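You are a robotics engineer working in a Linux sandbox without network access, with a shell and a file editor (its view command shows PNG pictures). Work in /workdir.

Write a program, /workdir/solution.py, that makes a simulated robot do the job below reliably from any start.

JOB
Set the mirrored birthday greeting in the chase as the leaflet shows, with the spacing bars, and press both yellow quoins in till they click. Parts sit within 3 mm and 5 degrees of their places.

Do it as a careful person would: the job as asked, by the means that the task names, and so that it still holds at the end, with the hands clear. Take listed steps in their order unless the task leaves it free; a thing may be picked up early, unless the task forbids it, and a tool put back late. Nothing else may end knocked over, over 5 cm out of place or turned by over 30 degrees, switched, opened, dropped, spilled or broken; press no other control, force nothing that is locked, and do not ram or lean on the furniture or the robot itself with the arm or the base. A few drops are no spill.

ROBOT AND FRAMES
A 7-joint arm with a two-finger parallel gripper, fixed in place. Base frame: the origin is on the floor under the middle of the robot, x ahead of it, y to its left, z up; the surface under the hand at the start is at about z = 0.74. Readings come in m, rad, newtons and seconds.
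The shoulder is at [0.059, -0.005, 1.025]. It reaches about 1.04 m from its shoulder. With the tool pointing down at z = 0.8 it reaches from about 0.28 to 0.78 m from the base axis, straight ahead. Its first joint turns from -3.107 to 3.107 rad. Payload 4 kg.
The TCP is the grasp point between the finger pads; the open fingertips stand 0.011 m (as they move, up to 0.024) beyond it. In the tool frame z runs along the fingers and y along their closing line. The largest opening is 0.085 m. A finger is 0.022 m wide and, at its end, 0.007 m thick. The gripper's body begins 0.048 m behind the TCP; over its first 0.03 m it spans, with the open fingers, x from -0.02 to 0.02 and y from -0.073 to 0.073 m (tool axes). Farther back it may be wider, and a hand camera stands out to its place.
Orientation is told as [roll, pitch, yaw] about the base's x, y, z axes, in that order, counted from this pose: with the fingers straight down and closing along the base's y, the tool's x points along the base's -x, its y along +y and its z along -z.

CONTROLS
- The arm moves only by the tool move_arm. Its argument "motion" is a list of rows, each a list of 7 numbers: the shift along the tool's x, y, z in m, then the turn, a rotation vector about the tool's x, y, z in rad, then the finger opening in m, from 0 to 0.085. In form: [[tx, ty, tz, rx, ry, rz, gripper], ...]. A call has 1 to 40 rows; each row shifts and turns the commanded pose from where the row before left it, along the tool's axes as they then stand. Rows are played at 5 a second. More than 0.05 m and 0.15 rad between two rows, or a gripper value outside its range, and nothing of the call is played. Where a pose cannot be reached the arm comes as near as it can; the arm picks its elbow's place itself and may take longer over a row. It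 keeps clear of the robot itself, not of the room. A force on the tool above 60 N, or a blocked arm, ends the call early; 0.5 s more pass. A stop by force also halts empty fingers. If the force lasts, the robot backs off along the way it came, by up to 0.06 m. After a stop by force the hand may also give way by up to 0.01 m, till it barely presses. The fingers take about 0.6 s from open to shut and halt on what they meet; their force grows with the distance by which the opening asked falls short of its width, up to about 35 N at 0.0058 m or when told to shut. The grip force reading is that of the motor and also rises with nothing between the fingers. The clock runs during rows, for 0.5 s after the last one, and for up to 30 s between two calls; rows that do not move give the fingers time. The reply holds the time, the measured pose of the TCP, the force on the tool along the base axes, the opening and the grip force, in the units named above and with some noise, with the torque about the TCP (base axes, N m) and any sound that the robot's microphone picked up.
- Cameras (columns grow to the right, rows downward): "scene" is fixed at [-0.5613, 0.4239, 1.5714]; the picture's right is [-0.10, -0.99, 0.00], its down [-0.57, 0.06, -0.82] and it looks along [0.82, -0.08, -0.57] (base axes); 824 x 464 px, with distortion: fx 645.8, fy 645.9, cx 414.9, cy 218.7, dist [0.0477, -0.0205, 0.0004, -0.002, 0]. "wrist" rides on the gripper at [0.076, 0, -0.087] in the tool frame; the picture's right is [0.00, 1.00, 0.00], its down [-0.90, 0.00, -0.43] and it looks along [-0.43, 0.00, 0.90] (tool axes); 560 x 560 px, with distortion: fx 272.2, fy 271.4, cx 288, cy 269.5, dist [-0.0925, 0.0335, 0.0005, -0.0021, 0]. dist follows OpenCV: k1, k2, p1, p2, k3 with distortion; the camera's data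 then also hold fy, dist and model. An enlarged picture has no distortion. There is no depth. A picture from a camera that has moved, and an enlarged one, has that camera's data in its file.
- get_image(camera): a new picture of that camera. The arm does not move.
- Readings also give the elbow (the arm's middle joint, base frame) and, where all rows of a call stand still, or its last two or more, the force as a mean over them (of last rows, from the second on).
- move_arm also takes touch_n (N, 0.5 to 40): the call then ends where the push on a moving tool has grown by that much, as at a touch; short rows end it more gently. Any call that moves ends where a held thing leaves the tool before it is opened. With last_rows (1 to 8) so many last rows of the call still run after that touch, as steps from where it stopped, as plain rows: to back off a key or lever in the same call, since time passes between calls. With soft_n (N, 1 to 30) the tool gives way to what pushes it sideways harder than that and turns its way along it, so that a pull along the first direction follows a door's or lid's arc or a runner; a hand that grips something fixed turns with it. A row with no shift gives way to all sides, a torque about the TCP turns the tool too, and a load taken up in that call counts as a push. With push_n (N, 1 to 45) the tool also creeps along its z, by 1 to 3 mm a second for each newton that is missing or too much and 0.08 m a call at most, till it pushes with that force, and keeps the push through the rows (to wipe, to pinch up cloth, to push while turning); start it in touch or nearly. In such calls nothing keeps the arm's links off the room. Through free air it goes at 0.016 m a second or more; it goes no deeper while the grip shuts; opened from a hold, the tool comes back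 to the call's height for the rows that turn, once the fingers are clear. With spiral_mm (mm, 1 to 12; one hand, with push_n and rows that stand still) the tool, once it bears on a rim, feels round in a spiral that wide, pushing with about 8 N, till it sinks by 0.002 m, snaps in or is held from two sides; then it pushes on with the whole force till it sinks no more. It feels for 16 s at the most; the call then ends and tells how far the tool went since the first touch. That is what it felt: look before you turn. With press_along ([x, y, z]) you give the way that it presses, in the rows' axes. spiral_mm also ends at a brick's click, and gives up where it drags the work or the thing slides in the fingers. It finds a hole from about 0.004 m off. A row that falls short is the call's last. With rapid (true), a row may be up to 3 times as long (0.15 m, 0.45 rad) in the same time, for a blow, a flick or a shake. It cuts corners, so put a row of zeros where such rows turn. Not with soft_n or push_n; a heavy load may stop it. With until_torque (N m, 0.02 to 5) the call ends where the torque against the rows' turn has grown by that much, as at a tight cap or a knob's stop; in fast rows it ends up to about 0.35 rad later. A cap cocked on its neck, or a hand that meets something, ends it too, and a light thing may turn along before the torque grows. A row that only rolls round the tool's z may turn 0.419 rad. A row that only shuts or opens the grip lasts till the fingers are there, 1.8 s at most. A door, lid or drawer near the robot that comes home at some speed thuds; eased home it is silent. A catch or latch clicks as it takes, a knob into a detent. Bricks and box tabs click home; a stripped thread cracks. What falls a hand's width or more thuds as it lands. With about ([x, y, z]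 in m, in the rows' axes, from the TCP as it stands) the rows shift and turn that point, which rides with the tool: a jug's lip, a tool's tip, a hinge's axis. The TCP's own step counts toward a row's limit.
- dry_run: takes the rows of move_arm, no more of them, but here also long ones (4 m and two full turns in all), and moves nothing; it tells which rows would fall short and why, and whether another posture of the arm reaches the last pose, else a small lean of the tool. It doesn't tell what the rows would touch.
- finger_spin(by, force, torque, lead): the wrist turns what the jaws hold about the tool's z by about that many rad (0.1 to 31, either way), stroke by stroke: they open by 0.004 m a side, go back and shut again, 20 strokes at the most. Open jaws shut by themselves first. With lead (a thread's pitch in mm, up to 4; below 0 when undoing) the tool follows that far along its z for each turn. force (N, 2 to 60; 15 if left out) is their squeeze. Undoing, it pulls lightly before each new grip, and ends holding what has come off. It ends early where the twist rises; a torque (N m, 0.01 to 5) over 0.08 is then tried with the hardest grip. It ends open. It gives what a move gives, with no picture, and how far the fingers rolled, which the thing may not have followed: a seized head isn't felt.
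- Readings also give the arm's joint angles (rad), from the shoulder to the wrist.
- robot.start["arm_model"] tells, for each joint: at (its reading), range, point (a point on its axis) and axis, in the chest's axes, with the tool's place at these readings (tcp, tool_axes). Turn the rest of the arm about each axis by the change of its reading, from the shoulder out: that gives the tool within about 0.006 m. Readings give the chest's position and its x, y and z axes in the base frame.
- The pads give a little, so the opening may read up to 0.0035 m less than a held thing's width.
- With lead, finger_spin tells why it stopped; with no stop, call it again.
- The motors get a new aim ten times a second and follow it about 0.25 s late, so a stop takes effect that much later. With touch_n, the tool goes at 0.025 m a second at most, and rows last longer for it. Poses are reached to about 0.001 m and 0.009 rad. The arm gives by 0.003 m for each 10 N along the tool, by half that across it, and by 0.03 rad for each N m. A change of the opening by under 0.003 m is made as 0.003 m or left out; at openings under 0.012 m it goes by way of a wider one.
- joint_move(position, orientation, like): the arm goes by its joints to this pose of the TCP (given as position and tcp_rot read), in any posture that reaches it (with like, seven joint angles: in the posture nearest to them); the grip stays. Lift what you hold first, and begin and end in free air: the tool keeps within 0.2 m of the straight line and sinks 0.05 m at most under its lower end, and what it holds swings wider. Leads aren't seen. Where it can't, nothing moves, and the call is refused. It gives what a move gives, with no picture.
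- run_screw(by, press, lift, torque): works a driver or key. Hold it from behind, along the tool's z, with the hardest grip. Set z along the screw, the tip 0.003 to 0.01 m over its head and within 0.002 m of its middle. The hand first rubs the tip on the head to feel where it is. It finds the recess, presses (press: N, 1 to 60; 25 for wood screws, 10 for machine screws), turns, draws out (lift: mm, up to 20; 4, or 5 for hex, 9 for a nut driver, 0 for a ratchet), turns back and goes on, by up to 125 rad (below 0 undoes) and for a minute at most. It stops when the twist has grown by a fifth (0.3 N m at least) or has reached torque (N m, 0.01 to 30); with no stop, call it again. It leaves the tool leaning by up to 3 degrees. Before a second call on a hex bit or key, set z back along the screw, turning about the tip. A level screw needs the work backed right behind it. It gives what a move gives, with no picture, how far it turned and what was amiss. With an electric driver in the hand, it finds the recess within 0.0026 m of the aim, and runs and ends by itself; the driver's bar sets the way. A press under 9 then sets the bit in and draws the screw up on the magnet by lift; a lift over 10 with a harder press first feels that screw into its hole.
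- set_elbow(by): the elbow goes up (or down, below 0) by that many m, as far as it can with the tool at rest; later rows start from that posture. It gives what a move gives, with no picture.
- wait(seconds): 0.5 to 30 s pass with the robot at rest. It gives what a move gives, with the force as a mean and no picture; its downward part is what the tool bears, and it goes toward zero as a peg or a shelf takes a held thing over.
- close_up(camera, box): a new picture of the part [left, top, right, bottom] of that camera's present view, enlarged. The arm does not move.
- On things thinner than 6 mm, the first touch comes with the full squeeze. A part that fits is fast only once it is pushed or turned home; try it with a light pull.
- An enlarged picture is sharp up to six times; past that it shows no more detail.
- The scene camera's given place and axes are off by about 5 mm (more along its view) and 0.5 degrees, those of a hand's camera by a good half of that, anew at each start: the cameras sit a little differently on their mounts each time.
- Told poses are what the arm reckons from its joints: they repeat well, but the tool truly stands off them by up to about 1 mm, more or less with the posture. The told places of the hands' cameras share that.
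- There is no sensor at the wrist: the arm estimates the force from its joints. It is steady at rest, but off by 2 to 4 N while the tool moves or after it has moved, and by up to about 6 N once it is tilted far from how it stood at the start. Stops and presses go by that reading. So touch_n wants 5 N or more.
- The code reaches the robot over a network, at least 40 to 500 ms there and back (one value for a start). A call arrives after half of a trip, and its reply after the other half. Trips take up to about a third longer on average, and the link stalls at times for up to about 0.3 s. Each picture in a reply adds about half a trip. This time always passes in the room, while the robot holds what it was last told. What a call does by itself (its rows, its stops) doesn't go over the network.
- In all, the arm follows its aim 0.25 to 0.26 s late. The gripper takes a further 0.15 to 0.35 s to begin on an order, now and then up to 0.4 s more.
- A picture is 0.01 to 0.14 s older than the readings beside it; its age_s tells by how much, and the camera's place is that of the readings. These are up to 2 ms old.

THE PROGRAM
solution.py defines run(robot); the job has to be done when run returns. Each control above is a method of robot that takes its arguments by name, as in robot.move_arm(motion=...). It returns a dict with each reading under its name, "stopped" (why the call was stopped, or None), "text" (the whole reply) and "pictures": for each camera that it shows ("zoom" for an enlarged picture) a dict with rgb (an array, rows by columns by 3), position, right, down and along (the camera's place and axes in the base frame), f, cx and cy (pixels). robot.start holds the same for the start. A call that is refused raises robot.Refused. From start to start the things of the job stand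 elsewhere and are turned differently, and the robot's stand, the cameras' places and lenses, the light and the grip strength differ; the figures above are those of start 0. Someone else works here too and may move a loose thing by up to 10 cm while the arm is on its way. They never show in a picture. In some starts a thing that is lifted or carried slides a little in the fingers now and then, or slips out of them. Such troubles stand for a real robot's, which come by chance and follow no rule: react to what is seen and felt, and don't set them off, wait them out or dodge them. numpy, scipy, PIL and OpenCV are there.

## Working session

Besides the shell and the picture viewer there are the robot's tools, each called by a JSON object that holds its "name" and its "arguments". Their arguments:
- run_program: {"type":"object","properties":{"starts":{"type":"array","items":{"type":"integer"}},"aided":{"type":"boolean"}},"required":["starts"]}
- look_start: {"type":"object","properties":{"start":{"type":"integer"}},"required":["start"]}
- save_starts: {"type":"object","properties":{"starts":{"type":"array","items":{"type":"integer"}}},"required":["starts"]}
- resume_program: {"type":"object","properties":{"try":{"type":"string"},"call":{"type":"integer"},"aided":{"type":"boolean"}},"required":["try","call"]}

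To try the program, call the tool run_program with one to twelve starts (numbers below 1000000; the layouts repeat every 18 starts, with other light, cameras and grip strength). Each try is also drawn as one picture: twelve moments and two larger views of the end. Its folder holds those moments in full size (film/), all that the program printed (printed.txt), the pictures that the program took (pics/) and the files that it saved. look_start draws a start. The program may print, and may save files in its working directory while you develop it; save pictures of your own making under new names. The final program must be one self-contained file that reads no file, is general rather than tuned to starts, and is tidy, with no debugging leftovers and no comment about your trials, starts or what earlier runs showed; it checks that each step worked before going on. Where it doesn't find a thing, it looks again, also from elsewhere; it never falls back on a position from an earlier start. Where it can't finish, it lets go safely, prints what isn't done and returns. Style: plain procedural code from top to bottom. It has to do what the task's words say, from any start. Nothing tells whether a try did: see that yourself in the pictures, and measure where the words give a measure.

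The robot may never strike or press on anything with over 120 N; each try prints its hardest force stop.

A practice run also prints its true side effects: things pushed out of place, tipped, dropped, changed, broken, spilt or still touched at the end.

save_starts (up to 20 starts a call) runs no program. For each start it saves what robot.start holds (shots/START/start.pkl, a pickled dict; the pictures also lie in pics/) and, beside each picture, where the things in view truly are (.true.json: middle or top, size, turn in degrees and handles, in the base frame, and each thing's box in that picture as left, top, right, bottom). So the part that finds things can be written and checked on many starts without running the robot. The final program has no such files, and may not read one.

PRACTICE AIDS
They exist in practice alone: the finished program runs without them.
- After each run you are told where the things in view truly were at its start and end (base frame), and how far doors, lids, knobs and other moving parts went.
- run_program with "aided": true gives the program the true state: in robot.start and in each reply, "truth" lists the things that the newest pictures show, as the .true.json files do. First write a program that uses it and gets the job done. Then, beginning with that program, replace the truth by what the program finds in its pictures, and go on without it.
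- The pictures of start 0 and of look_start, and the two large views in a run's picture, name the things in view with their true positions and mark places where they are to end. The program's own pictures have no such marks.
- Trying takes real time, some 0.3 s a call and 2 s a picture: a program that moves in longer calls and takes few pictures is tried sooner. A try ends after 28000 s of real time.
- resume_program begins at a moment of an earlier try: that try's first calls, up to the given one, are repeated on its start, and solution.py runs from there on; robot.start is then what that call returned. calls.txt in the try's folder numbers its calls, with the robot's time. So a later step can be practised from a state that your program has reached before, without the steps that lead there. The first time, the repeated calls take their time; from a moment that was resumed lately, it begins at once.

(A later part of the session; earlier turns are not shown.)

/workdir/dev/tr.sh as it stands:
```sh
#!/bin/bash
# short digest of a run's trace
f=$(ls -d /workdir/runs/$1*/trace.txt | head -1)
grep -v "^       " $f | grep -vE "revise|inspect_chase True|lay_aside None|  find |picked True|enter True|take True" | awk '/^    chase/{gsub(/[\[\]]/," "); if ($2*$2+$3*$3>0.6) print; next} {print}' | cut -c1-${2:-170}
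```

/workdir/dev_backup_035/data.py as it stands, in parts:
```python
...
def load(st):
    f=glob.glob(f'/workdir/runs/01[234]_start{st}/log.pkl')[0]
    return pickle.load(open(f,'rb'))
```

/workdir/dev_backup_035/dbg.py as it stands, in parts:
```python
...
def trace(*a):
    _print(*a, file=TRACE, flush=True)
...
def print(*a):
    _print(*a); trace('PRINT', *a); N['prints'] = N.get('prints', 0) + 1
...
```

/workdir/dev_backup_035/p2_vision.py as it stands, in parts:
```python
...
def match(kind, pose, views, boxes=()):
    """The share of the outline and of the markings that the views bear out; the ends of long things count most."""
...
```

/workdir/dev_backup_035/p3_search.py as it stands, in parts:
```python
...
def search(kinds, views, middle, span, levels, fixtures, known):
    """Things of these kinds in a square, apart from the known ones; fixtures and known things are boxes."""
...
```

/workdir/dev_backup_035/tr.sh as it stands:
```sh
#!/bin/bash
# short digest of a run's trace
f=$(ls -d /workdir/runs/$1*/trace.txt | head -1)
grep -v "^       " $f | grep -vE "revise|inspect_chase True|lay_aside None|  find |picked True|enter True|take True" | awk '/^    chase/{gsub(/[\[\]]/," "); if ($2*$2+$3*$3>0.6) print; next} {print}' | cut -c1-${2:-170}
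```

```bash
cd /workdir/dev; ./tr.sh 036_start20007 150 | awk '/STEP 4[0-9] /{f=1} f' | head -130
```

```text
STEP 40 call 676 slot 10 R R:0.84 in(53.1,-10.1,6.5) y0.4 t0 [ 0.02 -1.77 -0.01] cpu 65
  push_for (0, array([ 51.15, -41.59,   9.49]), array([0.  , 4.99, 0.  ]), -90)
STEP 41 call 684 slot 10 R R:0.84 in(53.1,-10.1,6.5) y0.2 t0 [ 0.04 -1.76 -0.01] cpu 66
  push_for (0, array([ 51.11, -43.11,   3.99]), array([0.  , 6.51, 0.  ]), -90)
STEP 42 call 692 slot 11 T None None cpu 67
  examine T:0.72 at(114.4,455.5,17.5) y174.7 t23
  pick T:0.72 at(114.4,455.5,17.5) y174.7 t23 lean 35 w 36 open 54 askew 0 tip [0.  0.  2.5]
    load 196 True shift [ 1.36 -0.61  1.41] turn [-0.01  0.44  0.04]
STEP 43 call 712 slot 11 T T:0.93 in(24.9,-20.6,6.5) y0.0 t0 [ -6.61 -12.17  -0.01] cpu 68
  push_for (0, array([ 24.9 , -48.07,  16.49]), array([ 0.  , 15.47,  0.  ]), 0)
  push_for (0, array([ 1.4 , -8.4 ,  3.99]), array([ 9.9,  0. , -0. ]), 0)
STEP 44 call 724 slot 9 I I:0.87 in(70.8,-10.3,6.5) y-0.3 t0 [ 0.17 -1.92 -0.01] cpu 69
  push_for None
  drag_for None
  push_for (0, array([ 53.08, -39.42,  16.49]), array([0.  , 6.81, 0.  ]), 0)
STEP 45 call 732 slot 11 T T:0.90 in(31.6,-11.0,6.5) y-0.3 t0 [ 0.02 -2.66 -0.01] cpu 70
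  push_for (0, array([ 27.61, -44.02,   3.99]), array([0.  , 7.42, 0.  ]), -90)
STEP 46 call 740 slot 11 T T:0.94 in(31.5,-10.2,6.5) y-0.1 t0 [-0.02 -1.79 -0.01] cpu 70
  push_for (0, array([ 27.5 , -43.18,   3.99]), array([0.  , 6.58, 0.  ]), -90)
STEP 47 call 748 slot 11 T T:0.96 in(31.6,-10.2,6.5) y-0.3 t0 [-0.   -1.81 -0.01] cpu 71
  push_for (0, array([ 27.58, -43.17,   3.99]), array([0.  , 6.57, 0.  ]), -90)
STEP 48 call 756 slot 12 H None None cpu 72
  examine H:0.89 at(273.2,639.0,19.9) y141.2 t0
  pick H:0.89 at(273.2,639.0,19.9) y141.2 t0 lean 0 w 36 open 54 askew 0 tip [0.  0.  0.5]
    load 211 True shift [ 0.84 -0.72  0.79] turn [-0.01 -0.27 -0.06]
STEP 49 call 777 slot 12 H H:0.81 in(2.4,-20.2,6.5) y-0.4 t0 [ -7.21 -11.85  -0.01] cpu 73
  push_for (0, array([  2.41, -47.67,  16.49]), array([ 0.  , 15.07,  0.  ]), 0)
  push_for (0, array([-23.09,  -8.4 ,   3.99]), array([10.39,  0.  , -0.  ]), 0)
STEP 50 call 789 slot 11 T T:0.85 in(31.6,-10.4,6.5) y-0.5 t0 [-0.05 -2.06 -0.01] cpu 74
  push_for None
  drag_for None
  push_for (0, array([  7.61, -43.56,   3.99]), array([0.  , 6.96, 0.  ]), -90)
STEP 51 call 797 slot 12 H H:0.90 in(9.6,-10.0,6.5) y-0.1 t0 [ 0.06 -1.6  -0.01] cpu 75
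  push_for (0, array([  7.58, -41.48,   9.49]), array([0.  , 4.88, 0.  ]), -90)
STEP 52 call 805 slot 12 H H:0.93 in(9.6,-10.0,6.5) y-0.1 t0 [ 0.05 -1.68 -0.01] cpu 76
  push_for (0, array([  7.59, -43.05,   9.49]), array([0.  , 6.45, 0.  ]), -90)
STEP 53 call 813 slot 13 D None None cpu 77
  examine D:0.81 at(513.6,157.7,20.2) y98.2 t1
  pick D:0.81 at(513.6,157.7,20.2) y98.2 t1 lean 1 w 36 open 54 askew 0 tip [0.  0.  0.5]
    load 224 True shift [ 0.36 -0.62  0.4 ] turn [-0.01  0.13  0.06]
STEP 54 call 833 slot 13 D D:0.73 in(-22.8,-20.3,6.5) y-0.1 t0 [ -7.79 -11.89  -0.01] cpu 78
  push_for (0, array([-22.77, -47.78,  16.49]), array([-0.  , 15.18, -0.  ]), 0)
  push_for (0, array([-48.77,  -8.4 ,   3.99]), array([11.08, -0.  ,  0.  ]), 0)
STEP 55 call 845 slot 13 D D:0.90 in(-15.1,-10.5,6.5) y0.1 t0 [-0.12 -2.11 -0.01] cpu 79
  push_for (0, array([-15.09, -43.49,   3.99]), array([-0.  ,  6.89, -0.  ]), -90)
STEP 56 call 854 slot 13 D D:0.93 in(-15.1,-10.1,6.5) y0.0 t0 [-0.13 -1.74 -0.01] cpu 80
  push_for (0, array([-15.12, -43.13,   3.99]), array([-0.  ,  6.53, -0.  ]), -90)
STEP 57 call 862 slot 13 D D:0.92 in(-15.1,-10.0,6.5) y-0.0 t0 [-0.14 -1.65 -0.01] cpu 80
  push_for (0, array([-15.13, -43.05,   3.99]), array([-0.  ,  6.45, -0.  ]), -90)
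STEP 58 call 870 slot 14 A None None cpu 81
  examine A:0.86 at(290.3,433.5,20.2) y-42.0 t0
  pick A:0.86 at(290.3,433.5,20.2) y-42.0 t0 lean 0 w 36 open 54 askew 0 tip [0.  0.  0.5]
    load 237 True shift [-0.54  0.94  0.12] turn [ 0.01 -0.02 -0.01]
STEP 59 call 888 slot 14 A A:0.89 in(-48.5,-20.8,6.5) y-0.1 t0 [ -7.52 -12.4   -0.01] cpu 83
  push_for (0, array([-48.48, -48.28,  16.49]), array([-0.  , 15.68,  0.  ]), 0)
  push_for (0, array([-75.48,  -8.4 ,   3.99]), array([10.78, -0.  ,  0.  ]), 0)
STEP 60 call 900 slot 12 H H:0.98 in(9.6,-10.3,6.5) y-0.3 t0 [ 0.02 -1.95 -0.01] cpu 83
  push_for (0, array([  9.61, -39.29,  16.49]), array([-0.  ,  6.69,  0.  ]), 0)
STEP 61 call 908 slot 14 A A:1.00 in(-41.1,-10.2,6.5) y0.1 t0 [-0.12 -1.79 -0.01] cpu 84
  push_for (0, array([-41.1 , -43.17,   3.99]), array([-0.  ,  6.57,  0.  ]), -90)
STEP 62 call 916 slot 14 A A:1.00 in(-41.1,-10.1,6.5) y-0.1 t0 [-0.14 -1.73 -0.01] cpu 85
  push_for (0, array([-41.11, -43.11,   3.99]), array([-0.  ,  6.51,  0.  ]), -90)
STEP 63 call 924 slot 14 A A:0.99 in(-41.0,-10.1,6.5) y-0.1 t0 [-0.06 -1.71 -0.01] cpu 85
  push_for (0, array([-41.04, -41.6 ,   9.49]), array([-0.,  5.,  0.]), -90)
STEP 64 call 932 slot 15 Y None None cpu 86
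  examine Y:0.86 at(291.4,524.6,20.1) y-135.4 t0
  pick Y:0.86 at(291.4,524.6,20.1) y-135.4 t0 lean 0 w 36 open 54 askew 0 tip [0.  0.  0.5]
    load 252 True shift [-1.99  0.73  0.03] turn [ 0.01  0.81 -0.12]
STEP 65 call 950 slot 15 Y Y:0.98 in(-73.7,-20.7,6.5) y-0.1 t0 [ -6.21 -12.31  -0.01] cpu 87
  push_for (0, array([-73.69, -48.2 ,  16.49]), array([-0. , 15.6,  0. ]), 0)
  push_for (0, array([-100.19,   -8.4 ,   16.49]), array([ 9.49, -0.  ,  0.  ]), 0)
STEP 66 call 962 slot 15 Y Y:1.06 in(-67.6,-10.6,6.5) y0.0 t0 [-0.09 -2.21 -0.01] cpu 88
  push_for (0, array([-67.58, -43.6 ,   3.99]), array([-0.,  7.,  0.]), -90)
STEP 67 call 970 slot 13 D D:0.91 in(-15.2,-10.3,6.5) y0.4 t0 [-0.29 -1.96 -0.01] cpu 89
  push_for (0, array([-15.17, -39.28,  16.49]), array([-0.  ,  6.67,  0.  ]), 0)
STEP 68 call 978 slot 15 Y Y:1.05 in(-67.6,-10.1,6.5) y0.0 t0 [-0.12 -1.73 -0.01] cpu 90
  push_for (0, array([-67.61, -43.12,   3.99]), array([-0.  ,  6.52,  0.  ]), -90)
STEP 69 call 986 slot 15 Y Y:1.05 in(-67.7,-10.1,6.5) y0.1 t0 [-0.25 -1.71 -0.01] cpu 90
  push_for (0, array([-67.73, -43.1 ,   3.99]), array([-0. ,  6.5, -0. ]), -90)
STEP 70 call 994 slot 16 red bar None None cpu 91
PRINT Not done: red bar, silver bar, quoin, quoin.
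PRINT steps 71 calls 995 views 265 cpu 91
```

```bash
cd /workdir/dev; ./tr.sh 036_start20007 150 | awk '/STEP 40 /{exit} {print}' | cut -c1-140 | head -150
```

```text
  gauge (np.True_, np.float64(0.7398166617747776), array([0.3 , 1.43, 2.89]), array([0.45, 0.36, 0.75]), [(array([0.66, 0.61, 0.85]), array(
STEP 0 call 72 slot 0 * None None cpu 17
  examine *:0.84 at(580.5,-37.9,11.1) y175.2 t0
  pick *:0.84 at(580.5,-37.9,11.1) y175.2 t0 lean 0 w 36 open 54 askew 0 tip [0.  0.  0.5]
PRINT The star block slipped out of the fingers.
  enter False
STEP 1 call 86 slot 0 * *:0.91 in(75.1,29.2,6.5) y-0.1 t0 [ -8.45 -10.47  -0.  ] cpu 18
  push_for (0, array([75.07, -2.35,  4.  ]), array([ 0.  , 13.75, -0.  ]), -90)
  push_for (0, array([46.57, 39.6 ,  4.  ]), array([11.73,  0.  , -0.  ]), 0)
STEP 2 call 98 slot 1 H None None cpu 19
  examine H:0.86 at(159.9,503.4,20.3) y38.0 t0
  pick H:0.86 at(159.9,503.4,20.3) y38.0 t0 lean 0 w 36 open 42 askew 0 tip [0.  0.  0.5]
    load 39 True shift [-0.9  -0.6   0.36] turn [-0.    0.28 -0.04]
STEP 3 call 118 slot 1 H H:0.90 in(49.4,27.8,6.5) y-0.0 t0 [ -7.06 -11.79  -0.  ] cpu 20
  push_for (0, array([49.45, -3.69,  4.  ]), array([ 0.  , 15.09, -0.  ]), -90)
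  push_for (0, array([23.95, 39.6 ,  4.  ]), array([10.35,  0.  , -0.  ]), 0)
STEP 4 call 130 slot 2 A None None cpu 21
  examine A:0.88 at(113.6,526.9,19.7) y-43.0 t0
  pick A:0.88 at(113.6,526.9,19.7) y-43.0 t0 lean 0 w 36 open 54 askew 0 tip [0.  0.  0.5]
    load 46 True shift [ 0.05  0.59 -0.38] turn [0.   0.13 0.05]
STEP 5 call 148 slot 2 A A:0.95 in(24.6,27.7,6.5) y-0.0 t0 [ -6.44 -11.91  -0.  ] cpu 22
  push_for (0, array([24.57, -3.81,  4.  ]), array([ 0.  , 15.21, -0.  ]), -90)
  push_for (0, array([-2.43, 39.6 ,  4.  ]), array([ 9.73,  0.  , -0.  ]), 0)
STEP 6 call 160 slot 3 P None None cpu 22
  examine P:0.78 at(527.3,-5.7,11.0) y12.0 t0
  pick P:0.78 at(527.3,-5.7,11.0) y12.0 t0 lean 0 w 36 open 54 askew 0 tip [0.  0.  0.5]
    load 53 True shift [ 0.23 -0.64  2.4 ] turn [-0.01 -0.12 -0.15]
STEP 7 call 180 slot 3 P P:0.95 in(-1.3,28.2,6.5) y-0.2 t0 [ -8.38 -11.44  -0.  ] cpu 23
  push_for (0, array([-1.31, -3.3 ,  4.  ]), array([-0. , 14.7, -0. ]), -90)
  push_for (0, array([-25.31,  39.6 ,   4.  ]), array([11.61, -0.  , -0.  ]), 0)
STEP 8 call 192 slot 4 P None None cpu 24
  examine B:0.73 at(358.7,572.0,17.9) y-63.4 t24
  examine H:0.88 at(273.0,639.0,20.1) y141.1 t0
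  examine Y:0.88 at(196.9,409.4,20.0) y155.2 t0
  examine T:0.77 at(114.6,455.8,17.5) y174.9 t23
  examine R:0.85 at(538.5,96.0,20.2) y-86.9 t0
  examine Y:0.87 at(291.4,524.7,20.0) y-135.4 t0
  examine D:0.81 at(513.7,157.6,20.1) y98.1 t0
  examine I:0.88 at(216.8,562.2,19.9) y135.9 t0
  examine A:0.85 at(290.3,433.7,20.5) y-42.0 t0
  examine P:0.70 at(242.5,318.3,11.0) y-36.8 t90
  pick P:0.70 at(242.5,318.3,11.0) y-36.8 t90 lean 37 w 36 open 54 askew 0.4 tip [-9.  0.  0.]
PRINT The grip on the letter P missed.
  picked False
  take False
STEP 9 call 248 slot 4 P None None cpu 31
  examine P:0.67 at(228.1,336.0,10.9) y15.6 t90
  pick P:0.67 at(228.1,336.0,10.9) y15.6 t90 lean 0 w 36 open 54 askew 0 tip [-0.5  0.   0. ]
  enter False
    load 88 True shift [-0.23  0.82 -0.09] turn [-0.01 -0.13  0.24]
STEP 10 call 278 slot 4 P None None cpu 36
  examine P:0.70 at(148.4,566.5,19.9) y-56.9 t90
  pick P:0.70 at(148.4,566.5,19.9) y-56.9 t90 lean 30 w 36 open 54 askew 0 tip [-0.5  0.   0. ]
  enter False
    load 97 True shift [ 0.47  0.09 -0.16] turn [ 0.   -0.5  -0.05]
STEP 11 call 304 slot 4 P None None cpu 38
  examine P:0.86 at(149.1,566.3,20.4) y179.4 t0
  pick P:0.86 at(149.1,566.3,20.4) y179.4 t0 lean 0 w 36 open 54 askew 0 tip [0.  0.  0.5]
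    load 102 True shift [-1.15  0.68  0.35] turn [0.   0.24 0.03]
STEP 12 call 326 slot 4 P P:0.92 in(-20.1,27.8,6.5) y0.1 t0 [ -6.15 -11.84  -0.  ] cpu 40
  push_for (0, array([-20.12,  -3.72,   4.  ]), array([ 0.  , 15.12, -0.  ]), -90)
  push_for (0, array([-44.12,  39.6 ,   4.  ]), array([ 9.42,  0.  , -0.  ]), 0)
STEP 13 call 339 slot 5 Y None None cpu 40
  examine Y:0.89 at(196.8,409.4,20.1) y155.2 t0
  pick Y:0.89 at(196.8,409.4,20.1) y155.2 t0 lean 0 w 36 open 54 askew 0 tip [0.  0.  0.5]
    load 109 True shift [ 1.59 -0.54  0.39] turn [-0.02  0.77  0.09]
STEP 14 call 359 slot 5 Y Y:1.03 in(-44.3,27.7,6.5) y0.5 t0 [ -6.94 -12.06  -0.  ] cpu 41
  push_for (0, array([-44.27,  -3.84,   4.  ]), array([ 0.  , 15.24,  0.  ]), -90)
  push_for (0, array([-70.77,  39.6 ,   4.  ]), array([10.08,  0.  , -0.  ]), 0)
STEP 15 call 372 slot 6 * None None cpu 42
  examine *:0.85 at(373.9,515.3,20.7) y-24.4 t0
  pick *:0.85 at(373.9,515.3,20.7) y-24.4 t0 lean 0 w 36 open 54 askew 0 tip [0.  0.  0.5]
    load 116 True shift [0.7  0.79 0.98] turn [-0.   -0.25  0.15]
STEP 16 call 393 slot 6 * *:0.94 in(-71.9,27.4,6.5) y0.6 t0 [ -6.57 -12.39  -0.  ] cpu 43
  push_for (0, array([-71.89,  -4.14,   4.  ]), array([ 0.  , 15.54,  0.  ]), -90)
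  push_for (0, array([-100.39,   39.6 ,   16.5 ]), array([ 9.69,  0.  , -0.  ]), 0)
STEP 17 call 405 slot 7 brown bar None None cpu 43
  examine bro:0.56 at(778.0,186.5,12.7) y1.2 t4
  pick bro:0.56 at(778.0,186.5,12.7) y1.2 t4 lean 11 w 12 open 30 askew 0 tip [0.  0.  0.5]
PRINT The brown bar slipped out of the fingers.
  enter False
STEP 18 call 421 slot 7 brown bar None None cpu 44
  examine None
  examine bro:0.60 at(731.1,300.8,7.1) y164.0 t177
  pick bro:0.60 at(731.1,300.8,7.1) y164.0 t177 lean 6 w 12 open 30 askew 0.15 tip [0. 0. 3.]
    load 133 True shift [ 0.16 -0.08 -1.08] turn [-0.    3.15 -0.18]
    load 134 True shift [-0.88  0.07 -1.14] turn [0.   1.14 0.03]
    load 135 True shift [-0.12 -0.49 -0.78] turn [-0.    1.31 -0.03]
STEP 19 call 457 slot 7 brown bar bro:0.55 in(3.6,-0.3,2.0) y179.6 t178 [ -5.49 -16.66  -1.27] cpu 49
  push_for (0, array([  3.56, -19.77,   3.99]), array([ 0.  , 19.17, -0.  ]), -90)
  push_for (0.055, array([-122.94,    8.6 ,    9.49]), array([ 8.74,  0.  , -0.  ]), -90)
STEP 20 call 469 slot 7 brown bar bro:0.87 in(9.3,11.8,3.0) y-180.0 t180 [ 0.33 -3.76 -0.01] cpu 50
  push_for (0, array([ 9.33, -7.66,  3.99]), array([ 0.  ,  7.06, -0.  ]), -90)
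STEP 21 call 477 slot 7 brown bar bro:0.89 in(9.3,13.7,3.0) y-179.8 t180 [ 0.25 -2.19 -0.01] cpu 50
  push_for (0, array([ 9.27, -5.79,  3.99]), array([0.  , 5.19, 0.  ]), -90)
STEP 22 call 485 slot 7 brown bar bro:0.88 in(9.3,14.0,3.0) y-179.7 t180 [ 0.24 -2.01 -0.01] cpu 51
  push_for (0, array([ 9.27, -5.52,  3.99]), array([0.  , 4.92, 0.  ]), -90)
STEP 23 call 493 slot 7 brown bar bro:0.86 in(9.4,12.7,3.0) y-179.8 t180 [ 0.34 -3.23 -0.01] cpu 51
  push_for (0, array([ 9.36, -6.77,  3.99]), array([0.  , 6.17, 0.  ]), -90)
STEP 24 call 501 slot 8 B None None cpu 52
  examine B:0.78 at(358.7,572.1,18.1) y-63.0 t24
  pick B:0.78 at(358.7,572.1,18.1) y-63.0 t24 lean 30 w 36 open 54 askew 0 tip [0. 0. 4.]
    load 150 True shift [ 0.47 -0.69 -0.59] turn [ 0.01 -1.51 -0.25]
STEP 25 call 520 slot 8 B B:0.85 in(79.6,-21.0,6.5) y0.0 t0 [ -7.89 -12.62  -0.01] cpu 53
  push_for (0, array([ 79.63, -48.51,  16.49]), array([ 0.  , 15.91,  0.  ]), 0)
  push_for (0, array([55.13, -8.4 ,  3.99]), array([11.17,  0.  , -0.  ]), 0)
STEP 26 call 532 slot 8 B B:0.78 in(87.8,-10.2,6.5) y0.3 t0 [ 0.23 -1.82 -0.01] cpu 54
  push_for (0, array([ 83.83, -41.66,   3.99]), array([ 0.  ,  5.06, -0.  ]), -90)
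STEP 27 call 540 slot 8 B B:0.81 in(87.9,-10.1,6.5) y-0.1 t0 [ 0.37 -1.68 -0.01] cpu 55
  push_for (0, array([ 83.89, -41.57,   3.99]), array([ 0.  ,  4.97, -0.  ]), -90)
STEP 28 call 548 slot 8 B B:0.81 in(87.7,-10.1,6.5) y-0.0 t0 [ 0.24 -1.69 -0.01] cpu 55
  push_for (0, array([ 83.75, -41.58,   3.99]), array([ 0.  ,  4.98, -0.  ]), -90)
STEP 29 call 556 slot 9 I None None cpu 56
  examine I:0.89 at(216.9,562.0,20.2) y135.9 t0
  pick I:0.89 at(216.9,562.0,20.2) y135.9 t0 lean 0 w 36 open 54 askew 0 tip [0.  0.  0.5]
    load 163 True shift [ 0.96 -0.62  0.37] turn [ 0.    4.19 -0.07]
    load 164 True shift [-1.03 -0.12  0.32] turn [ 0.    0.49 -0.01]
STEP 30 call 578 slot 9 I I:0.93 in(63.9,-20.7,6.5) y0.2 t0 [ -6.68 -12.35  -0.01] cpu 57
  push_for (0, array([ 63.88, -48.23,  16.49]), array([ 0.  , 15.63, -0.  ]), 0)
  push_for (0, array([44.38, -8.4 ,  3.99]), array([ 9.93,  0.  , -0.  ]), 0)
STEP 31 call 590 slot 9 I I:0.88 in(70.7,-11.0,6.5) y0.1 t0 [ 0.18 -2.64 -0.01] cpu 58
  push_for (0, array([ 63.72, -44.03,   3.99]), array([ 0.  ,  7.43, -0.  ]), -90)
STEP 32 call 598 slot 9 I I:0.88 in(70.7,-10.0,6.5) y-0.2 t0 [ 0.16 -1.65 -0.01] cpu 59
  push_for (0, array([ 63.73, -41.53,   9.49]), array([ 0.  ,  4.92, -0.  ]), -90)
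STEP 33 call 606 slot 8 B B:0.62 in(87.3,-10.3,7.9) y-0.1 t0 [-0.3  -1.93  1.27] cpu 60
  push_for (0, array([ 91.28, -37.76,  16.49]), array([ 0.  ,  5.15, -0.  ]), 0)
STEP 34 call 614 slot 8 B B:0.75 in(87.8,-10.6,6.5) y-0.3 t0 [ 0.24 -2.3  -0.01] cpu 60
  push_for (0, array([ 89.83, -38.14,  16.49]), array([0.  , 5.54, 0.  ]), 0)
STEP 35 call 622 slot 8 B B:0.73 in(87.9,-10.7,6.5) y-0.1 t0 [ 0.32 -2.35 -0.01] cpu 61
  push_for (0, array([ 89.86, -38.23,  16.49]), array([0.  , 5.63, 0.  ]), 0)
STEP 36 call 630 slot 9 I I:0.91 in(70.6,-10.2,6.5) y-0.3 t0 [-0.01 -1.81 -0.01] cpu 62
  push_for (0, array([ 63.57, -43.18,   3.99]), array([0.  , 6.58, 0.  ]), -90)
STEP 37 call 638 slot 10 R None None cpu 62
  examine R:0.85 at(538.5,96.2,20.1) y-86.9 t0
  pick R:0.85 at(538.5,96.2,20.1) y-86.9 t0 lean 0 w 36 open 54 askew 0 tip [0.  0.  0.5]
    load 183 True shift [-0.59  0.69 -0.82] turn [ 0.01 -0.2  -0.03]
STEP 38 call 656 slot 10 R R:0.89 in(45.9,-21.2,6.5) y0.4 t0 [ -7.19 -12.9   -0.01] cpu 64
  push_for (0, array([ 45.94, -48.72,  16.49]), array([ 0.  , 16.12, -0.  ]), 0)
  push_for (0, array([20.94, -8.4 ,  3.99]), array([10.36,  0.  , -0.  ]), 0)
STEP 39 call 668 slot 10 R R:0.83 in(53.1,-10.5,6.5) y0.1 t0 [ 0.08 -2.07 -0.01] cpu 65
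  push_for (0, array([ 51.12, -43.45,   3.99]), array([0.  , 6.85, 0.  ]), -90)
```

```bash
cd /workdir/runs/035_start20003; cat pics/826_zoom.json | head -c 700; echo; awk 'NR>700' calls.txt | awk '{printf "%s:%s:%s ", $1,$2,substr($4,1,5)}'; echo; cd /workdir; cat > dev/sheet35.py <<'E'
import sys,glob,cv2,numpy as np,os
run,a,b=sys.argv[1],int(sys.argv[2]),int(sys.argv[3]); size=int(sys.argv[4]) if len(sys.argv)>4 else 280
ims=[]
for f in sorted(glob.glob(f'/workdir/runs/{run}*/pics/*_zoom.png')):
    n=int(os.path.basename(f).split('_')[0])
    if a<=n<=b:
        im=cv2.resize(cv2.imread(f),(size,size),interpolation=cv2.INTER_AREA); cv2.putText(im,str(n),(5,20),0,.6,(0,255,255),2); ims.append(im)
cols=1680//size
while len(ims)%cols: ims.append(ims[0]*0)
cv2.imwrite('/workdir/v/a.png',np.vstack([np.hstack(ims[i:i+cols]) for i in range(0,len(ims),cols)]))
E
python3 dev/sheet35.py 035_start20003 725 830 240
```

```text
{"position": [0.4045, -0.262, 1.182], "right": [-0.6045, -0.7966, 0.004], "down": [-0.7955, 0.6041, 0.0478], "along": [-0.0405, 0.0257, -0.9988], "f": 254.4, "cx": 286.0, "cy": 269.6, "age_s": 0.04}
701:1417.0:close 702:1424.3:move_ 703:1426.3:move_ 704:1427.8:move_ 705:1429.6:move_ 706:1433.8:move_ 707:1438.4:move_ 708:1439.6:set_e 709:1439.7:close 710:1442.3:move_ 711:1442.4:close 712:1447.2:move_ 713:1447.3:close 714:1450.5:move_ 715:1450.6:close 716:1455.2:move_ 717:1458.2:move_ 718:1460.1:move_ 719:1461.7:move_ 720:1463.5:move_ 721:1467.9:move_ 722:1467.9:close 723:1470.6:move_ 724:1470.7:close 725:1475.4:move_ 726:1475.5:close 727:1478.7:move_ 728:1478.8:close 729:1486.7:move_ 730:1486.8:close 731:1489.5:move_ 732:1489.5:close 733:1492.2:move_ 734:1492.3:close 735:1494.9:move_ 736:1495.0:close 737:1497.6:move_ 738:1497.7:close 739:1500.4:move_ 740:1500.4:close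 741:1503.1:move_ 742:1503.2:close 743:1505.8:move_ 744:1505.9:close 745:1512.4:move_ 746:1512.5:close 747:1515.5:move_ 748:1515.6:close 749:1518.7:move_ 750:1518.7:close 751:1521.8:move_ 752:1521.9:close 753:1532.3:move_ 754:1534.0:set_e 755:1534.1:close 756:1536.8:move_ 757:1536.8:close 758:1541.5:move_ 759:1541.6:close 760:1544.8:move_ 761:1544.9:close 762:1552.5:move_ 763:1552.5:close 764:1555.2:move_ 765:1555.2:close 766:1557.9:move_ 767:1558.0:close 768:1560.6:move_ 769:1560.7:close 770:1563.3:move_ 771:1563.4:close 772:1566.0:move_ 773:1566.1:close 774:1568.8:move_ 775:1568.8:close 776:1571.5:move_ 777:1571.6:close 778:1578.1:move_ 779:1579.3:set_e 780:1579.4:close 781:1582.4:move_ 782:1582.5:close 783:1585.5:move_ 784:1585.6:close 785:1588.7:move_ 786:1588.8:close 787:1599.5:move_ 788:1601.2:set_e 789:1601.2:close 790:1603.9:move_ 791:1604.0:close 792:1608.7:move_ 793:1608.8:close 794:1612.1:move_ 795:1612.1:close 796:1619.8:move_ 797:1619.9:close 798:1622.5:move_ 799:1622.6:close 800:1625.2:move_ 801:1625.3:close 802:1628.0:move_ 803:1628.1:close 804:1630.7:move_ 805:1630.8:close 806:1633.4:move_ 807:1633.5:close 808:1636.1:move_ 809:1636.2:close 810:1638.9:move_ 811:1638.9:close 812:1645.5:move_ 813:1646.7:set_e 814:1646.7:close 815:1649.8:move_ 816:1649.9:close 817:1652.9:move_ 818:1653.0:close 819:1656.0:move_ 820:1656.1:close 821:1666.9:move_ 822:1668.0:set_e 823:1668.1:close 824:1670.7:move_ 825:1672.0:set_e 826:1672.1:close 827:1673.9:move_ 
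```

View /workdir/v/a.png

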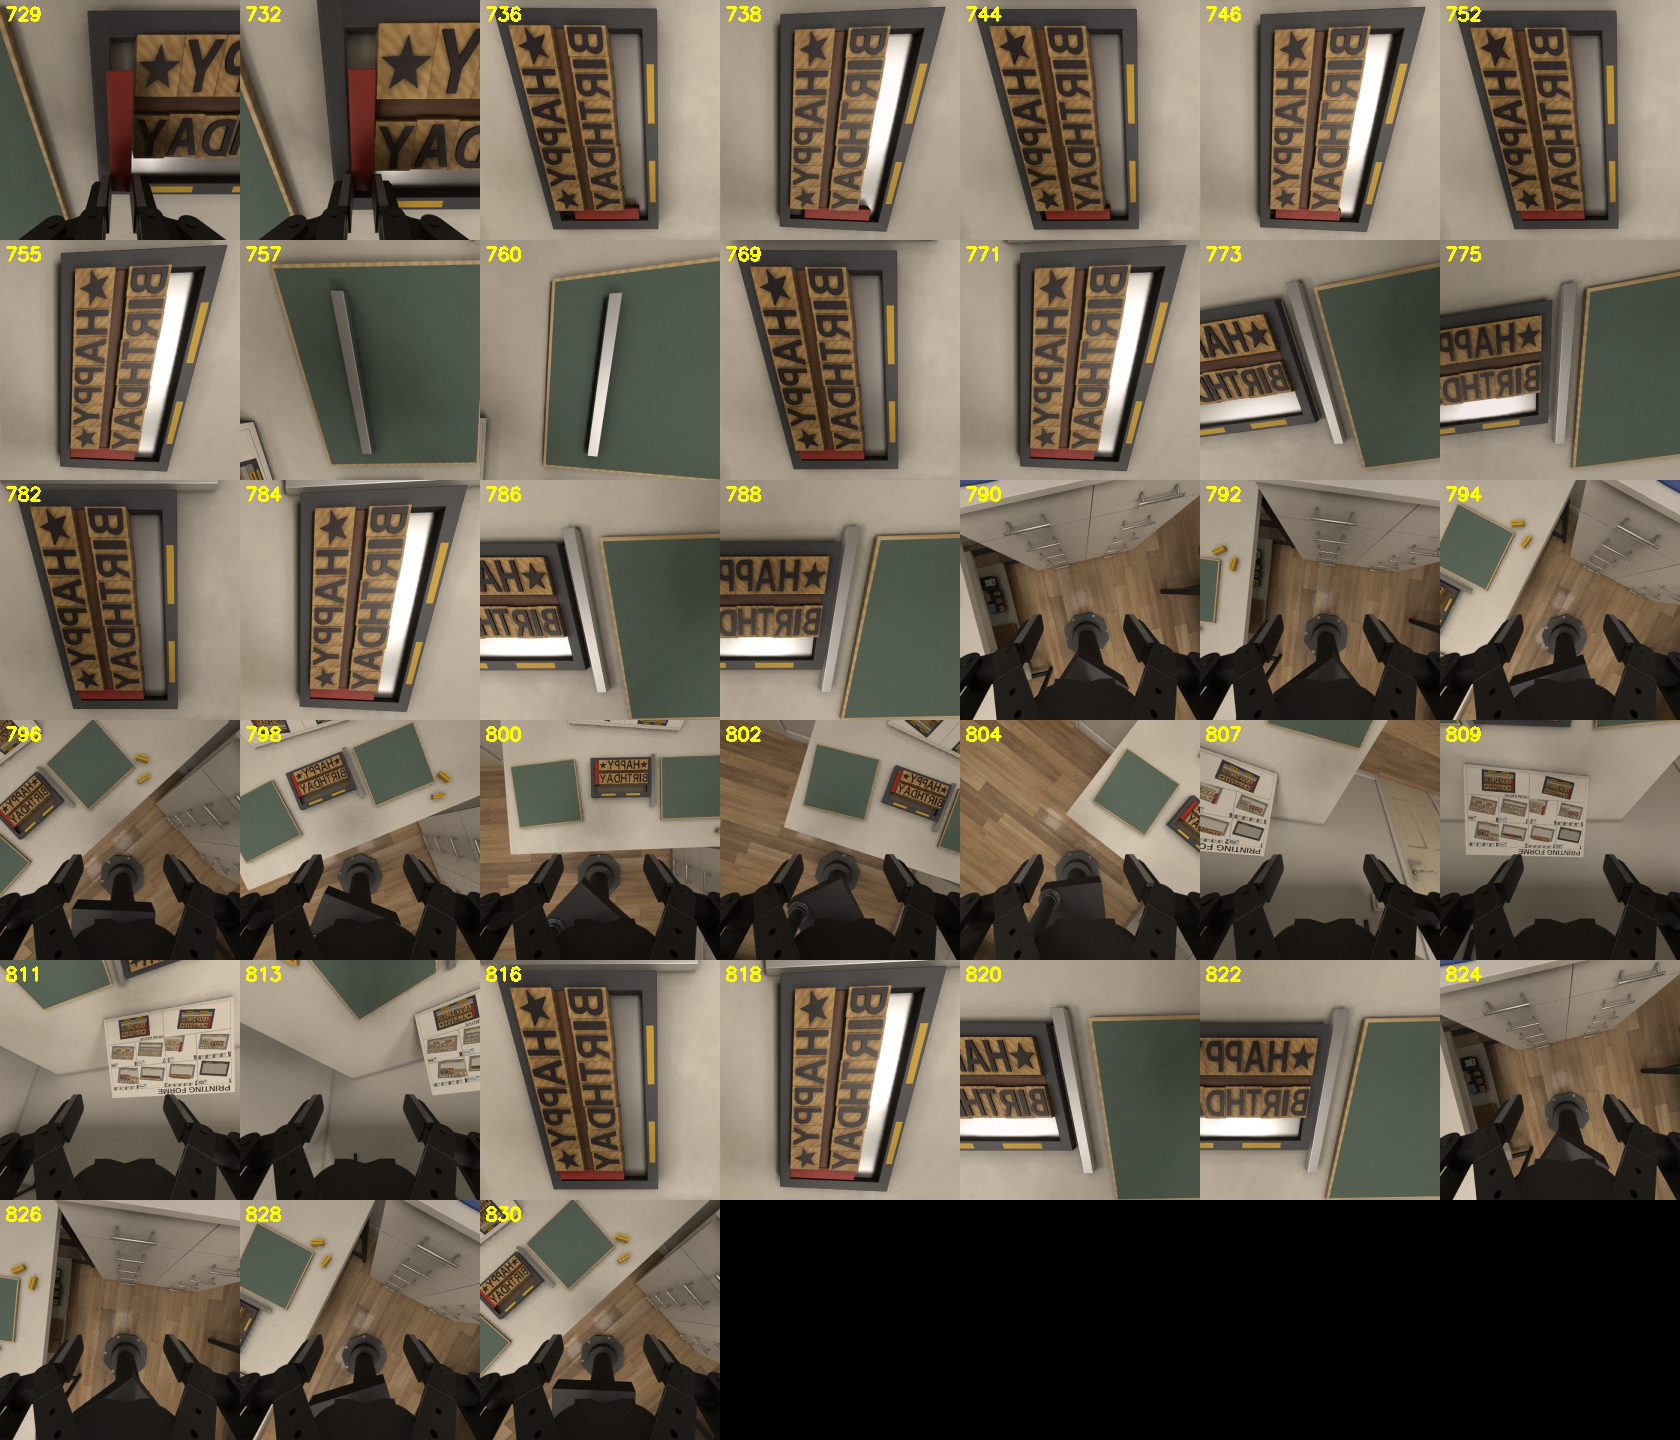

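```bash
cd /workdir/runs/035_start20009; ls pics | tail -2; grep -c close_up calls.txt; python3 - <<'E'
import glob,os
fs=sorted(glob.glob('pics/*_zoom.png')); calls=[l.split() for l in open('calls.txt') if 'close_up' in l]
print([(os.path.basename(f)[:3],c[0]) for f,c in zip(fs,calls)][-52:])
E
cd /workdir; python3 dev/sheet35.py 035_start20009 800 900 240
```

```text
951_zoom.json
951_zoom.png
248
[('837', '774'), ('839', '776'), ('846', '783'), ('848', '785'), ('850', '787'), ('852', '789'), ('854', '791'), ('856', '793'), ('858', '795'), ('860', '797'), ('862', '799'), ('864', '801'), ('866', '803'), ('868', '805'), ('871', '807'), ('873', '809'), ('875', '811'), ('877', '813'), ('880', '816'), ('883', '819'), ('885', '821'), ('887', '823'), ('889', '825'), ('891', '827'), ('893', '829'), ('895', '831'), ('897', '833'), ('899', '835'), ('901', '837'), ('903', '839'), ('905', '841'), ('907', '843'), ('909', '845'), ('912', '847'), ('915', '850'), ('917', '852'), ('919', '854'), ('921', '856'), ('923', '858'), ('925', '860'), ('927', '862'), ('929', '864'), ('931', '866'), ('933', '868'), ('935', '870'), ('937', '872'), ('939', '874'), ('941', '876'), ('943', '878'), ('945', '880'), ('948', '883'), ('951', '886')]
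```

View /workdir/v/a.png

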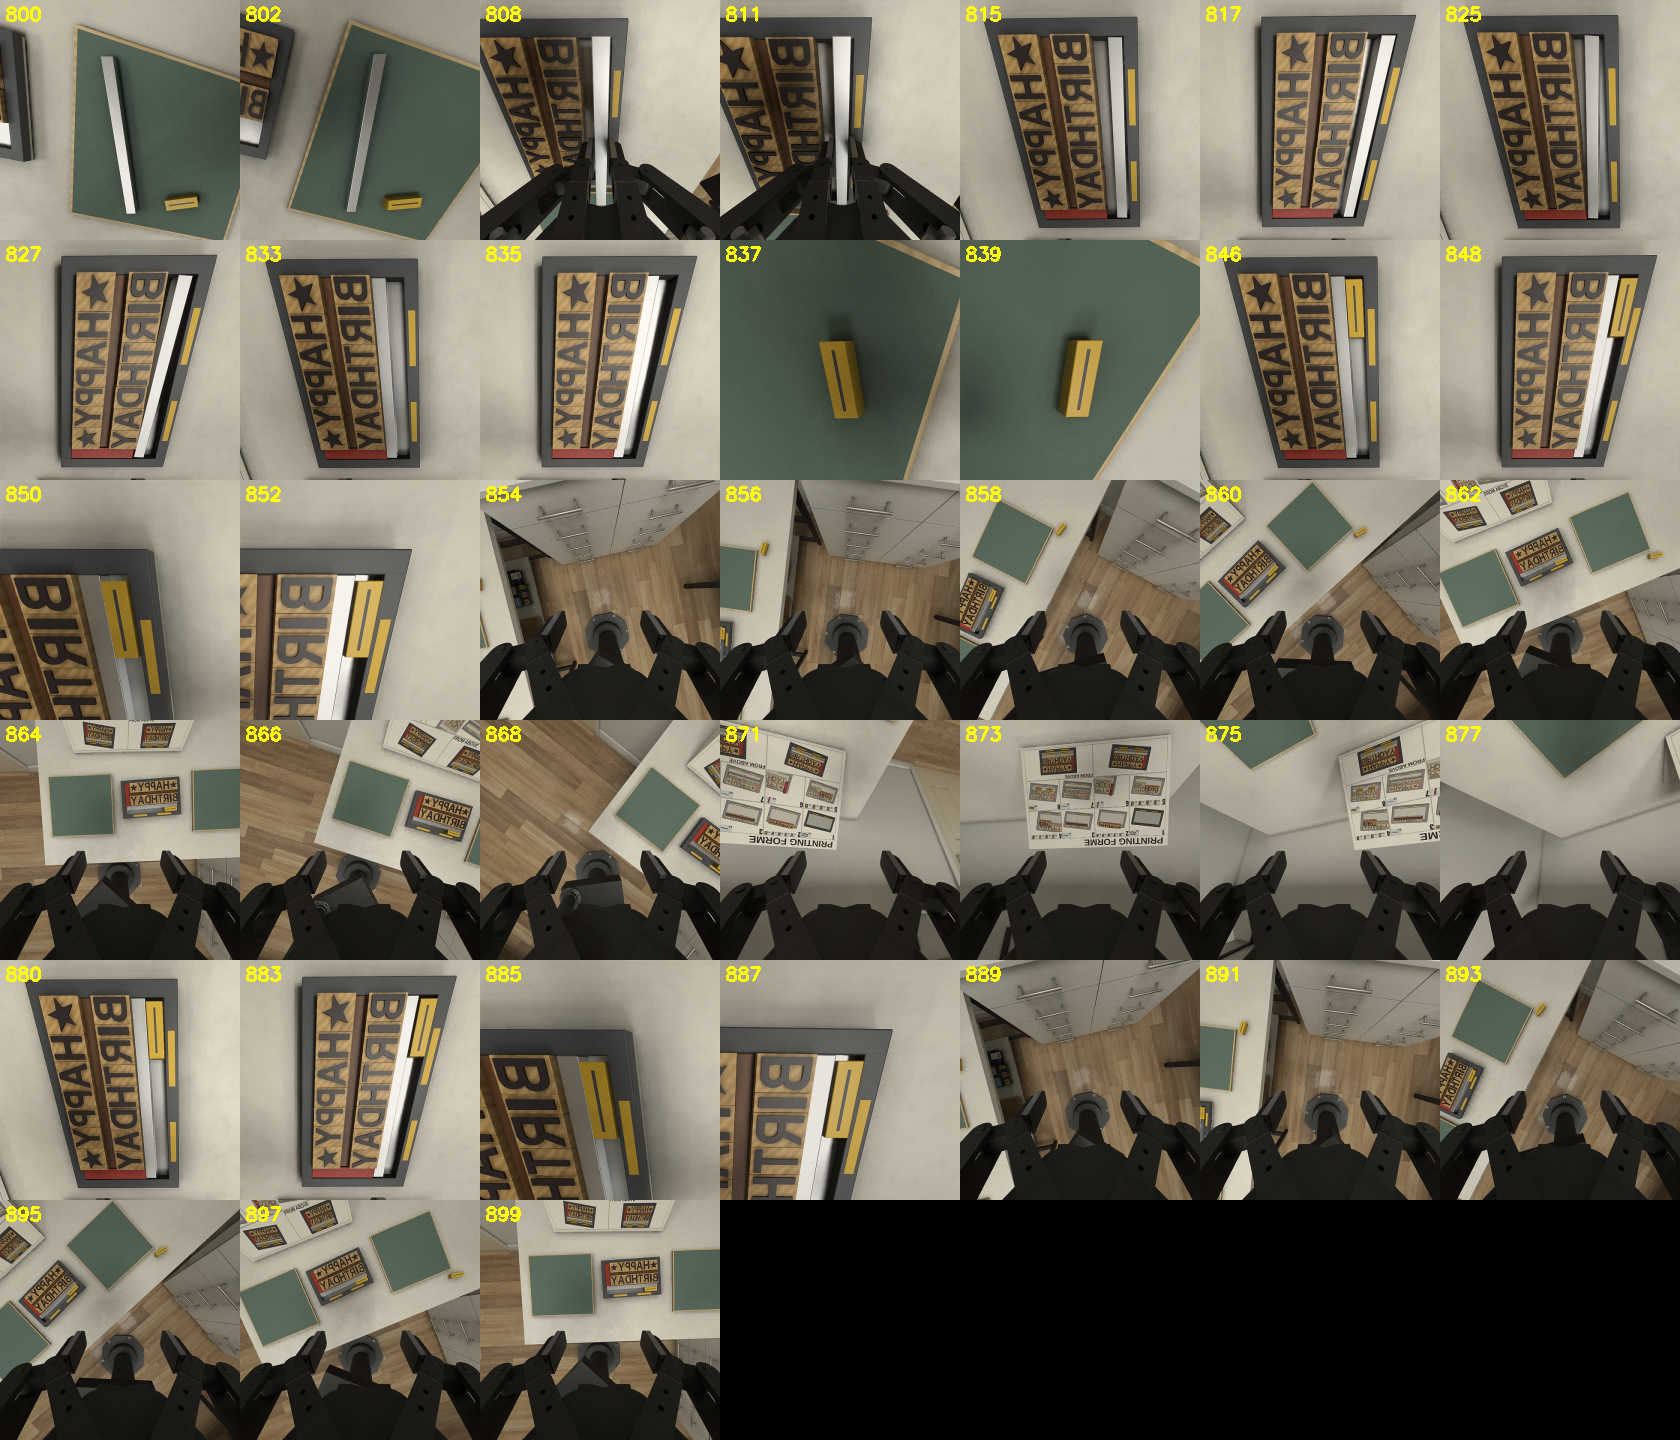

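```bash
cd /workdir/runs/035_start20007; python3 - <<'E'
import glob,os,json
fs=sorted(glob.glob('pics/*_zoom.png'),key=lambda f:int(os.path.basename(f).split('_')[0])); calls=[l.split() for l in open('calls.txt') if 'close_up' in l]
for f,c in zip(fs,calls):
    if 1180<float(c[1])<1330: print(os.path.basename(f)[:3],c[0],c[1],json.load(open(f[:-3]+'json'))['position'],end=' | ')
E
echo; ls /workdir/dev; cat /workdir/dev/j.py | head -40; cd /workdir/runs; grep -h -A1 "^  pick " 03[2346]*/trace.txt | head -0; python3 - <<'E'
import glob,re,collections,numpy as np
for f in sorted(glob.glob('/workdir/runs/03[346]*/trace.txt')):
    L=open(f).read().split('\n'); d=collections.defaultdict(list)
    for i,l in enumerate(L):
        if l.startswith('  pick '):
            m=re.match(r'  pick (\S+):.* w (\d+) .*askew (\S+)',l)
            j=i
            while not L[j].startswith('  picked'): j+=1
            if 'True' in L[j]:
                w=[float(re.search(r' w (\S+)',x).group(1))*1e3 for x in L[i+1:j] if x.startswith('      ')]
                k=m.group(1) if len(m.group(1))>1 else 'blk'
                d[k].append((round(w[-1]-int(m.group(2)),1),m.group(3)))
    b=[x[0] for x in d['blk']]
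    print(f.split('/')[3],'blk',min(b),np.median(b),max(b),{k:[x[0] if x[1]=='0' else x for x in v] for k,v in d.items() if k!='blk'})
E
```

```text
594 537 1200.3 [0.4818, 0.4308, 0.9995] | 596 539 1203.4 [0.3719, 0.3285, 1.0007] | 598 541 1207.5 [0.2165, 0.4779, 0.9416] | 600 543 1210.6 [0.0944, 0.3838, 0.9417] | 602 545 1214.2 [0.0911, 0.4712, 1.0596] | 605 547 1217.5 [0.266, 0.4256, 1.0601] | 608 550 1223.7 [0.3005, 0.6953, 0.9508] | 610 552 1226.8 [0.208, 0.5927, 0.9429] | 612 554 1232.3 [0.5893, 0.1911, 0.9438] | 614 556 1235.4 [0.4359, 0.1688, 0.9442] | 616 558 1240.0 [0.6201, 0.1802, 1.2697] | 618 560 1243.2 [0.4768, 0.1487, 1.2485] | 620 562 1247.6 [0.6161, 0.2709, 1.2523] | 622 564 1251.7 [0.6782, -0.0256, 1.2519] | 624 566 1259.4 [0.1742, 0.5371, 1.2698] | 626 568 1262.7 [0.1286, 0.3967, 1.2479] | 628 570 1267.2 [0.0925, 0.5787, 1.2517] | 630 572 1271.3 [0.3812, 0.4836, 1.2515] | 632 574 1276.9 [0.6531, 0.2056, 1.0135] | 634 576 1280.0 [0.6862, 0.0483, 1.0142] | 637 578 1286.7 [0.1662, 0.578, 1.0128] | 639 580 1289.8 [0.3205, 0.5274, 1.0133] | 641 582 1292.8 [0.4164, 0.4388, 1.0188] | 643 584 1296.0 [0.5265, 0.3204, 1.0195] | 645 586 1299.7 [0.6278, 0.3879, 1.0136] | 647 588 1302.8 [0.7035, 0.2438, 1.0142] | 649 590 1309.2 [0.1623, 0.753, 1.0131] | 651 592 1312.2 [0.32, 0.7148, 1.0134] | 653 594 1315.9 [0.2144, 0.6969, 0.9463] | 655 596 1319.0 [0.1006, 0.7706, 0.9559] | 657 598 1322.5 [0.0541, 0.7525, 1.0672] | 659 600 1325.7 [0.2336, 0.7332, 1.0668] | 661 602 1329.2 [0.4007, 0.612, 1.0194] | 
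cal.pkl
data.py
dbg.py
e1.py
e10.py
e11.py
e12.py
e13.py
e14.py
e15.py
e16.py
e17.py
e18.py
e2.py
e3.py
e4.py
e5.py
e6.py
e7.py
e8.py
e9.py
ed.py
fin.py
j.py
j_bars.py
j_collect.py
j_drag.py
j_probe.py
j_stop.py
layouts.pkl
mk.sh
mont.py
off.py
old
p0_head.py
p2_vision.py
p3_search.py
p4_arm.py
p5_look.py
p6_things.py
p7_grip.py
p8_set.py
p9_run.py
sheet35.py
t10.py
t11.py
t12.py
t13.py
t14.py
t15.py
t16.py
t17.py
t18.py
t19.py
t2.py
t20.py
t21.py
t22.py
t23.py
t24.py
t25.py
t26.py
t27.py
t28.py
t29.py
t3.py
t30.py
t31.py
t32.py
t33.py
t34.py
t35.py
t36.py
t4.py
t5.py
t6.py
t7.py
t8.py
t9.py
tr.sh
RES = ('023_start36', 1)
def BODY(robot):
    R, centre = S['chase']; start = centre.copy()
    way = -outward(centre)
    inside = centre + way / (abs(way @ R[:, :2]) / (INSIDE - 0.015)).max()
    first = tool_axes(work_heading()), inside + (fingertip(0) + 0 * MM) * UP
    reach_down(first, 0)
    for k in range(1, 9):
        play(line(S['aim'], shifted(first, k * 0.01 * way + k * 0.0006 * UP), 3.4 * MM), touch_n=30)
    rise(); inspect_chase(); print(S['chase'][1] - start)
033_start137 blk 0.0 0.0 0.3 {'bro': [0.0], 'red': [0.1], 'sil': [(0.4, '0.3'), -0.1, -0.1], 'quo': [0.1, 0.1, 0.0, 0.1]}
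033_start138 blk 0.0 0.1 0.9 {'bro': [0.2], 'red': [0.0], 'sil': [0.1], 'quo': [0.0, 0.0]}
033_start140 blk 0.0 0.1 0.1 {'bro': [0.1], 'red': [0.1], 'sil': [0.1], 'quo': [0.1, 0.1]}
033_start141 blk 0.0 0.0 0.0 {'bro': [0.0, 0.0], 'red': [0.0], 'sil': [0.0], 'quo': [0.3, 0.0, 0.0, 0.0]}
033_start146 blk 0.0 0.0 0.7 {'bro': [(0.5, '0.15')], 'red': [0.0], 'sil': [0.0], 'quo': [0.0, 0.0]}
033_start147 blk 0.0 0.0 0.0 {'bro': [0.0], 'red': [-0.1, -0.1], 'sil': [0.1], 'quo': [-0.1, -0.1]}
033_start148 blk 0.0 0.0 0.1 {'bro': [(0.0, '0.3'), 0.0], 'red': [-0.1], 'sil': [0.1], 'quo': [-0.1, -0.1]}
033_start150 blk 0.0 0.0 0.0 {'bro': [0.0], 'red': [0.0], 'sil': [0.0, 0.0], 'quo': [0.0, 0.0]}
033_start152 blk 0.0 0.0 0.0 {'bro': [-0.1], 'red': [-0.1], 'sil': [-0.1], 'quo': [-0.1, -0.1]}
033_start161 blk -0.2 0.0 3.2 {'bro': [0.1], 'red': [0.1], 'sil': [-0.1], 'quo': [0.1, 0.1]}
033_start167 blk 0.0 0.0 0.0 {'bro': [(0.4, '0.4'), 0.1], 'red': [0.0, 0.0], 'sil': [-0.1], 'quo': [0.0, 0.0]}
033_start171 blk 0.0 0.0 0.0 {'bro': [0.1], 'red': [(0.4, '0.15')], 'sil': [0.0], 'quo': [0.0, 0.0]}
034_start10007 blk 0.0 0.0 1.2 {'bro': [0.1], 'red': [0.0], 'sil': [-0.1], 'quo': [0.0, 0.0]}
034_start1008 blk 0.0 0.0 1.2 {'bro': [0.0], 'red': [0.0], 'sil': [0.0], 'quo': [0.0, 0.0]}
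034_start11003 blk 0.0 0.0 0.0 {'bro': [(-0.1, '0.4'), -0.1], 'red': [-0.1, -0.1], 'sil': [-0.1, -0.1], 'quo': [-0.1, -0.1]}
034_start12011 blk 0.0 0.0 0.0 {'bro': [(0.4, '0.4'), 0.1], 'red': [0.0], 'sil': [0.0, 0.0], 'quo': [0.0, 0.0]}
034_start2017 blk 0.0 0.0 1.6 {'bro': [0.0], 'red': [0.1], 'sil': [-0.1], 'quo': [0.1, 0.1]}
034_start3007 blk 0.0 0.0 0.7 {'bro': [0.0], 'red': [0.0], 'sil': [0.0], 'quo': [0.0, 0.0]}
034_start4003 blk -0.1 -0.1 0.0 {'bro': [0.1], 'red': [0.0, 0.0, 0.0], 'sil': [0.0], 'quo': [0.0, 0.0]}
034_start5020 blk 0.0 0.0 2.4 {'bro': [0.0], 'red': [0.0], 'sil': [0.0], 'quo': [0.0, 0.0]}
034_start6007 blk 0.0 0.0 0.2 {'bro': [0.0], 'red': [0.0], 'sil': [0.1], 'quo': [0.0, 0.0]}
034_start7018 blk -0.1 -0.1 1.7 {'bro': [-0.2], 'red': [-0.1], 'sil': [0.1, 0.1, 0.1], 'quo': [-0.1, -0.1]}
034_start8006 blk 0.1 0.1 0.1 {'bro': [0.0], 'red': [0.1], 'sil': [0.0], 'quo': [0.1, 0.1]}
034_start9016 blk -0.1 -0.1 1.5 {'bro': [-0.1], 'red': [0.0, -0.1], 'sil': [0.0], 'quo': [-0.1, -0.1]}
036_start20003 blk 0.1 0.1 0.1 {'bro': [(0.3, '0.4'), 0.0], 'red': [0.0, 0.0], 'sil': [0.0], 'quo': [0.0, 0.0, 0.0]}
036_start20007 blk 0.0 0.0 0.0 {'bro': [0.0, (2.0, '0.15')]}
036_start20009 blk 0.0 0.0 0.1 {'bro': [-0.1], 'red': [-0.2], 'sil': [(0.5, '0.3'), -0.1, -0.1], 'quo': [-0.2, -0.2]}
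```

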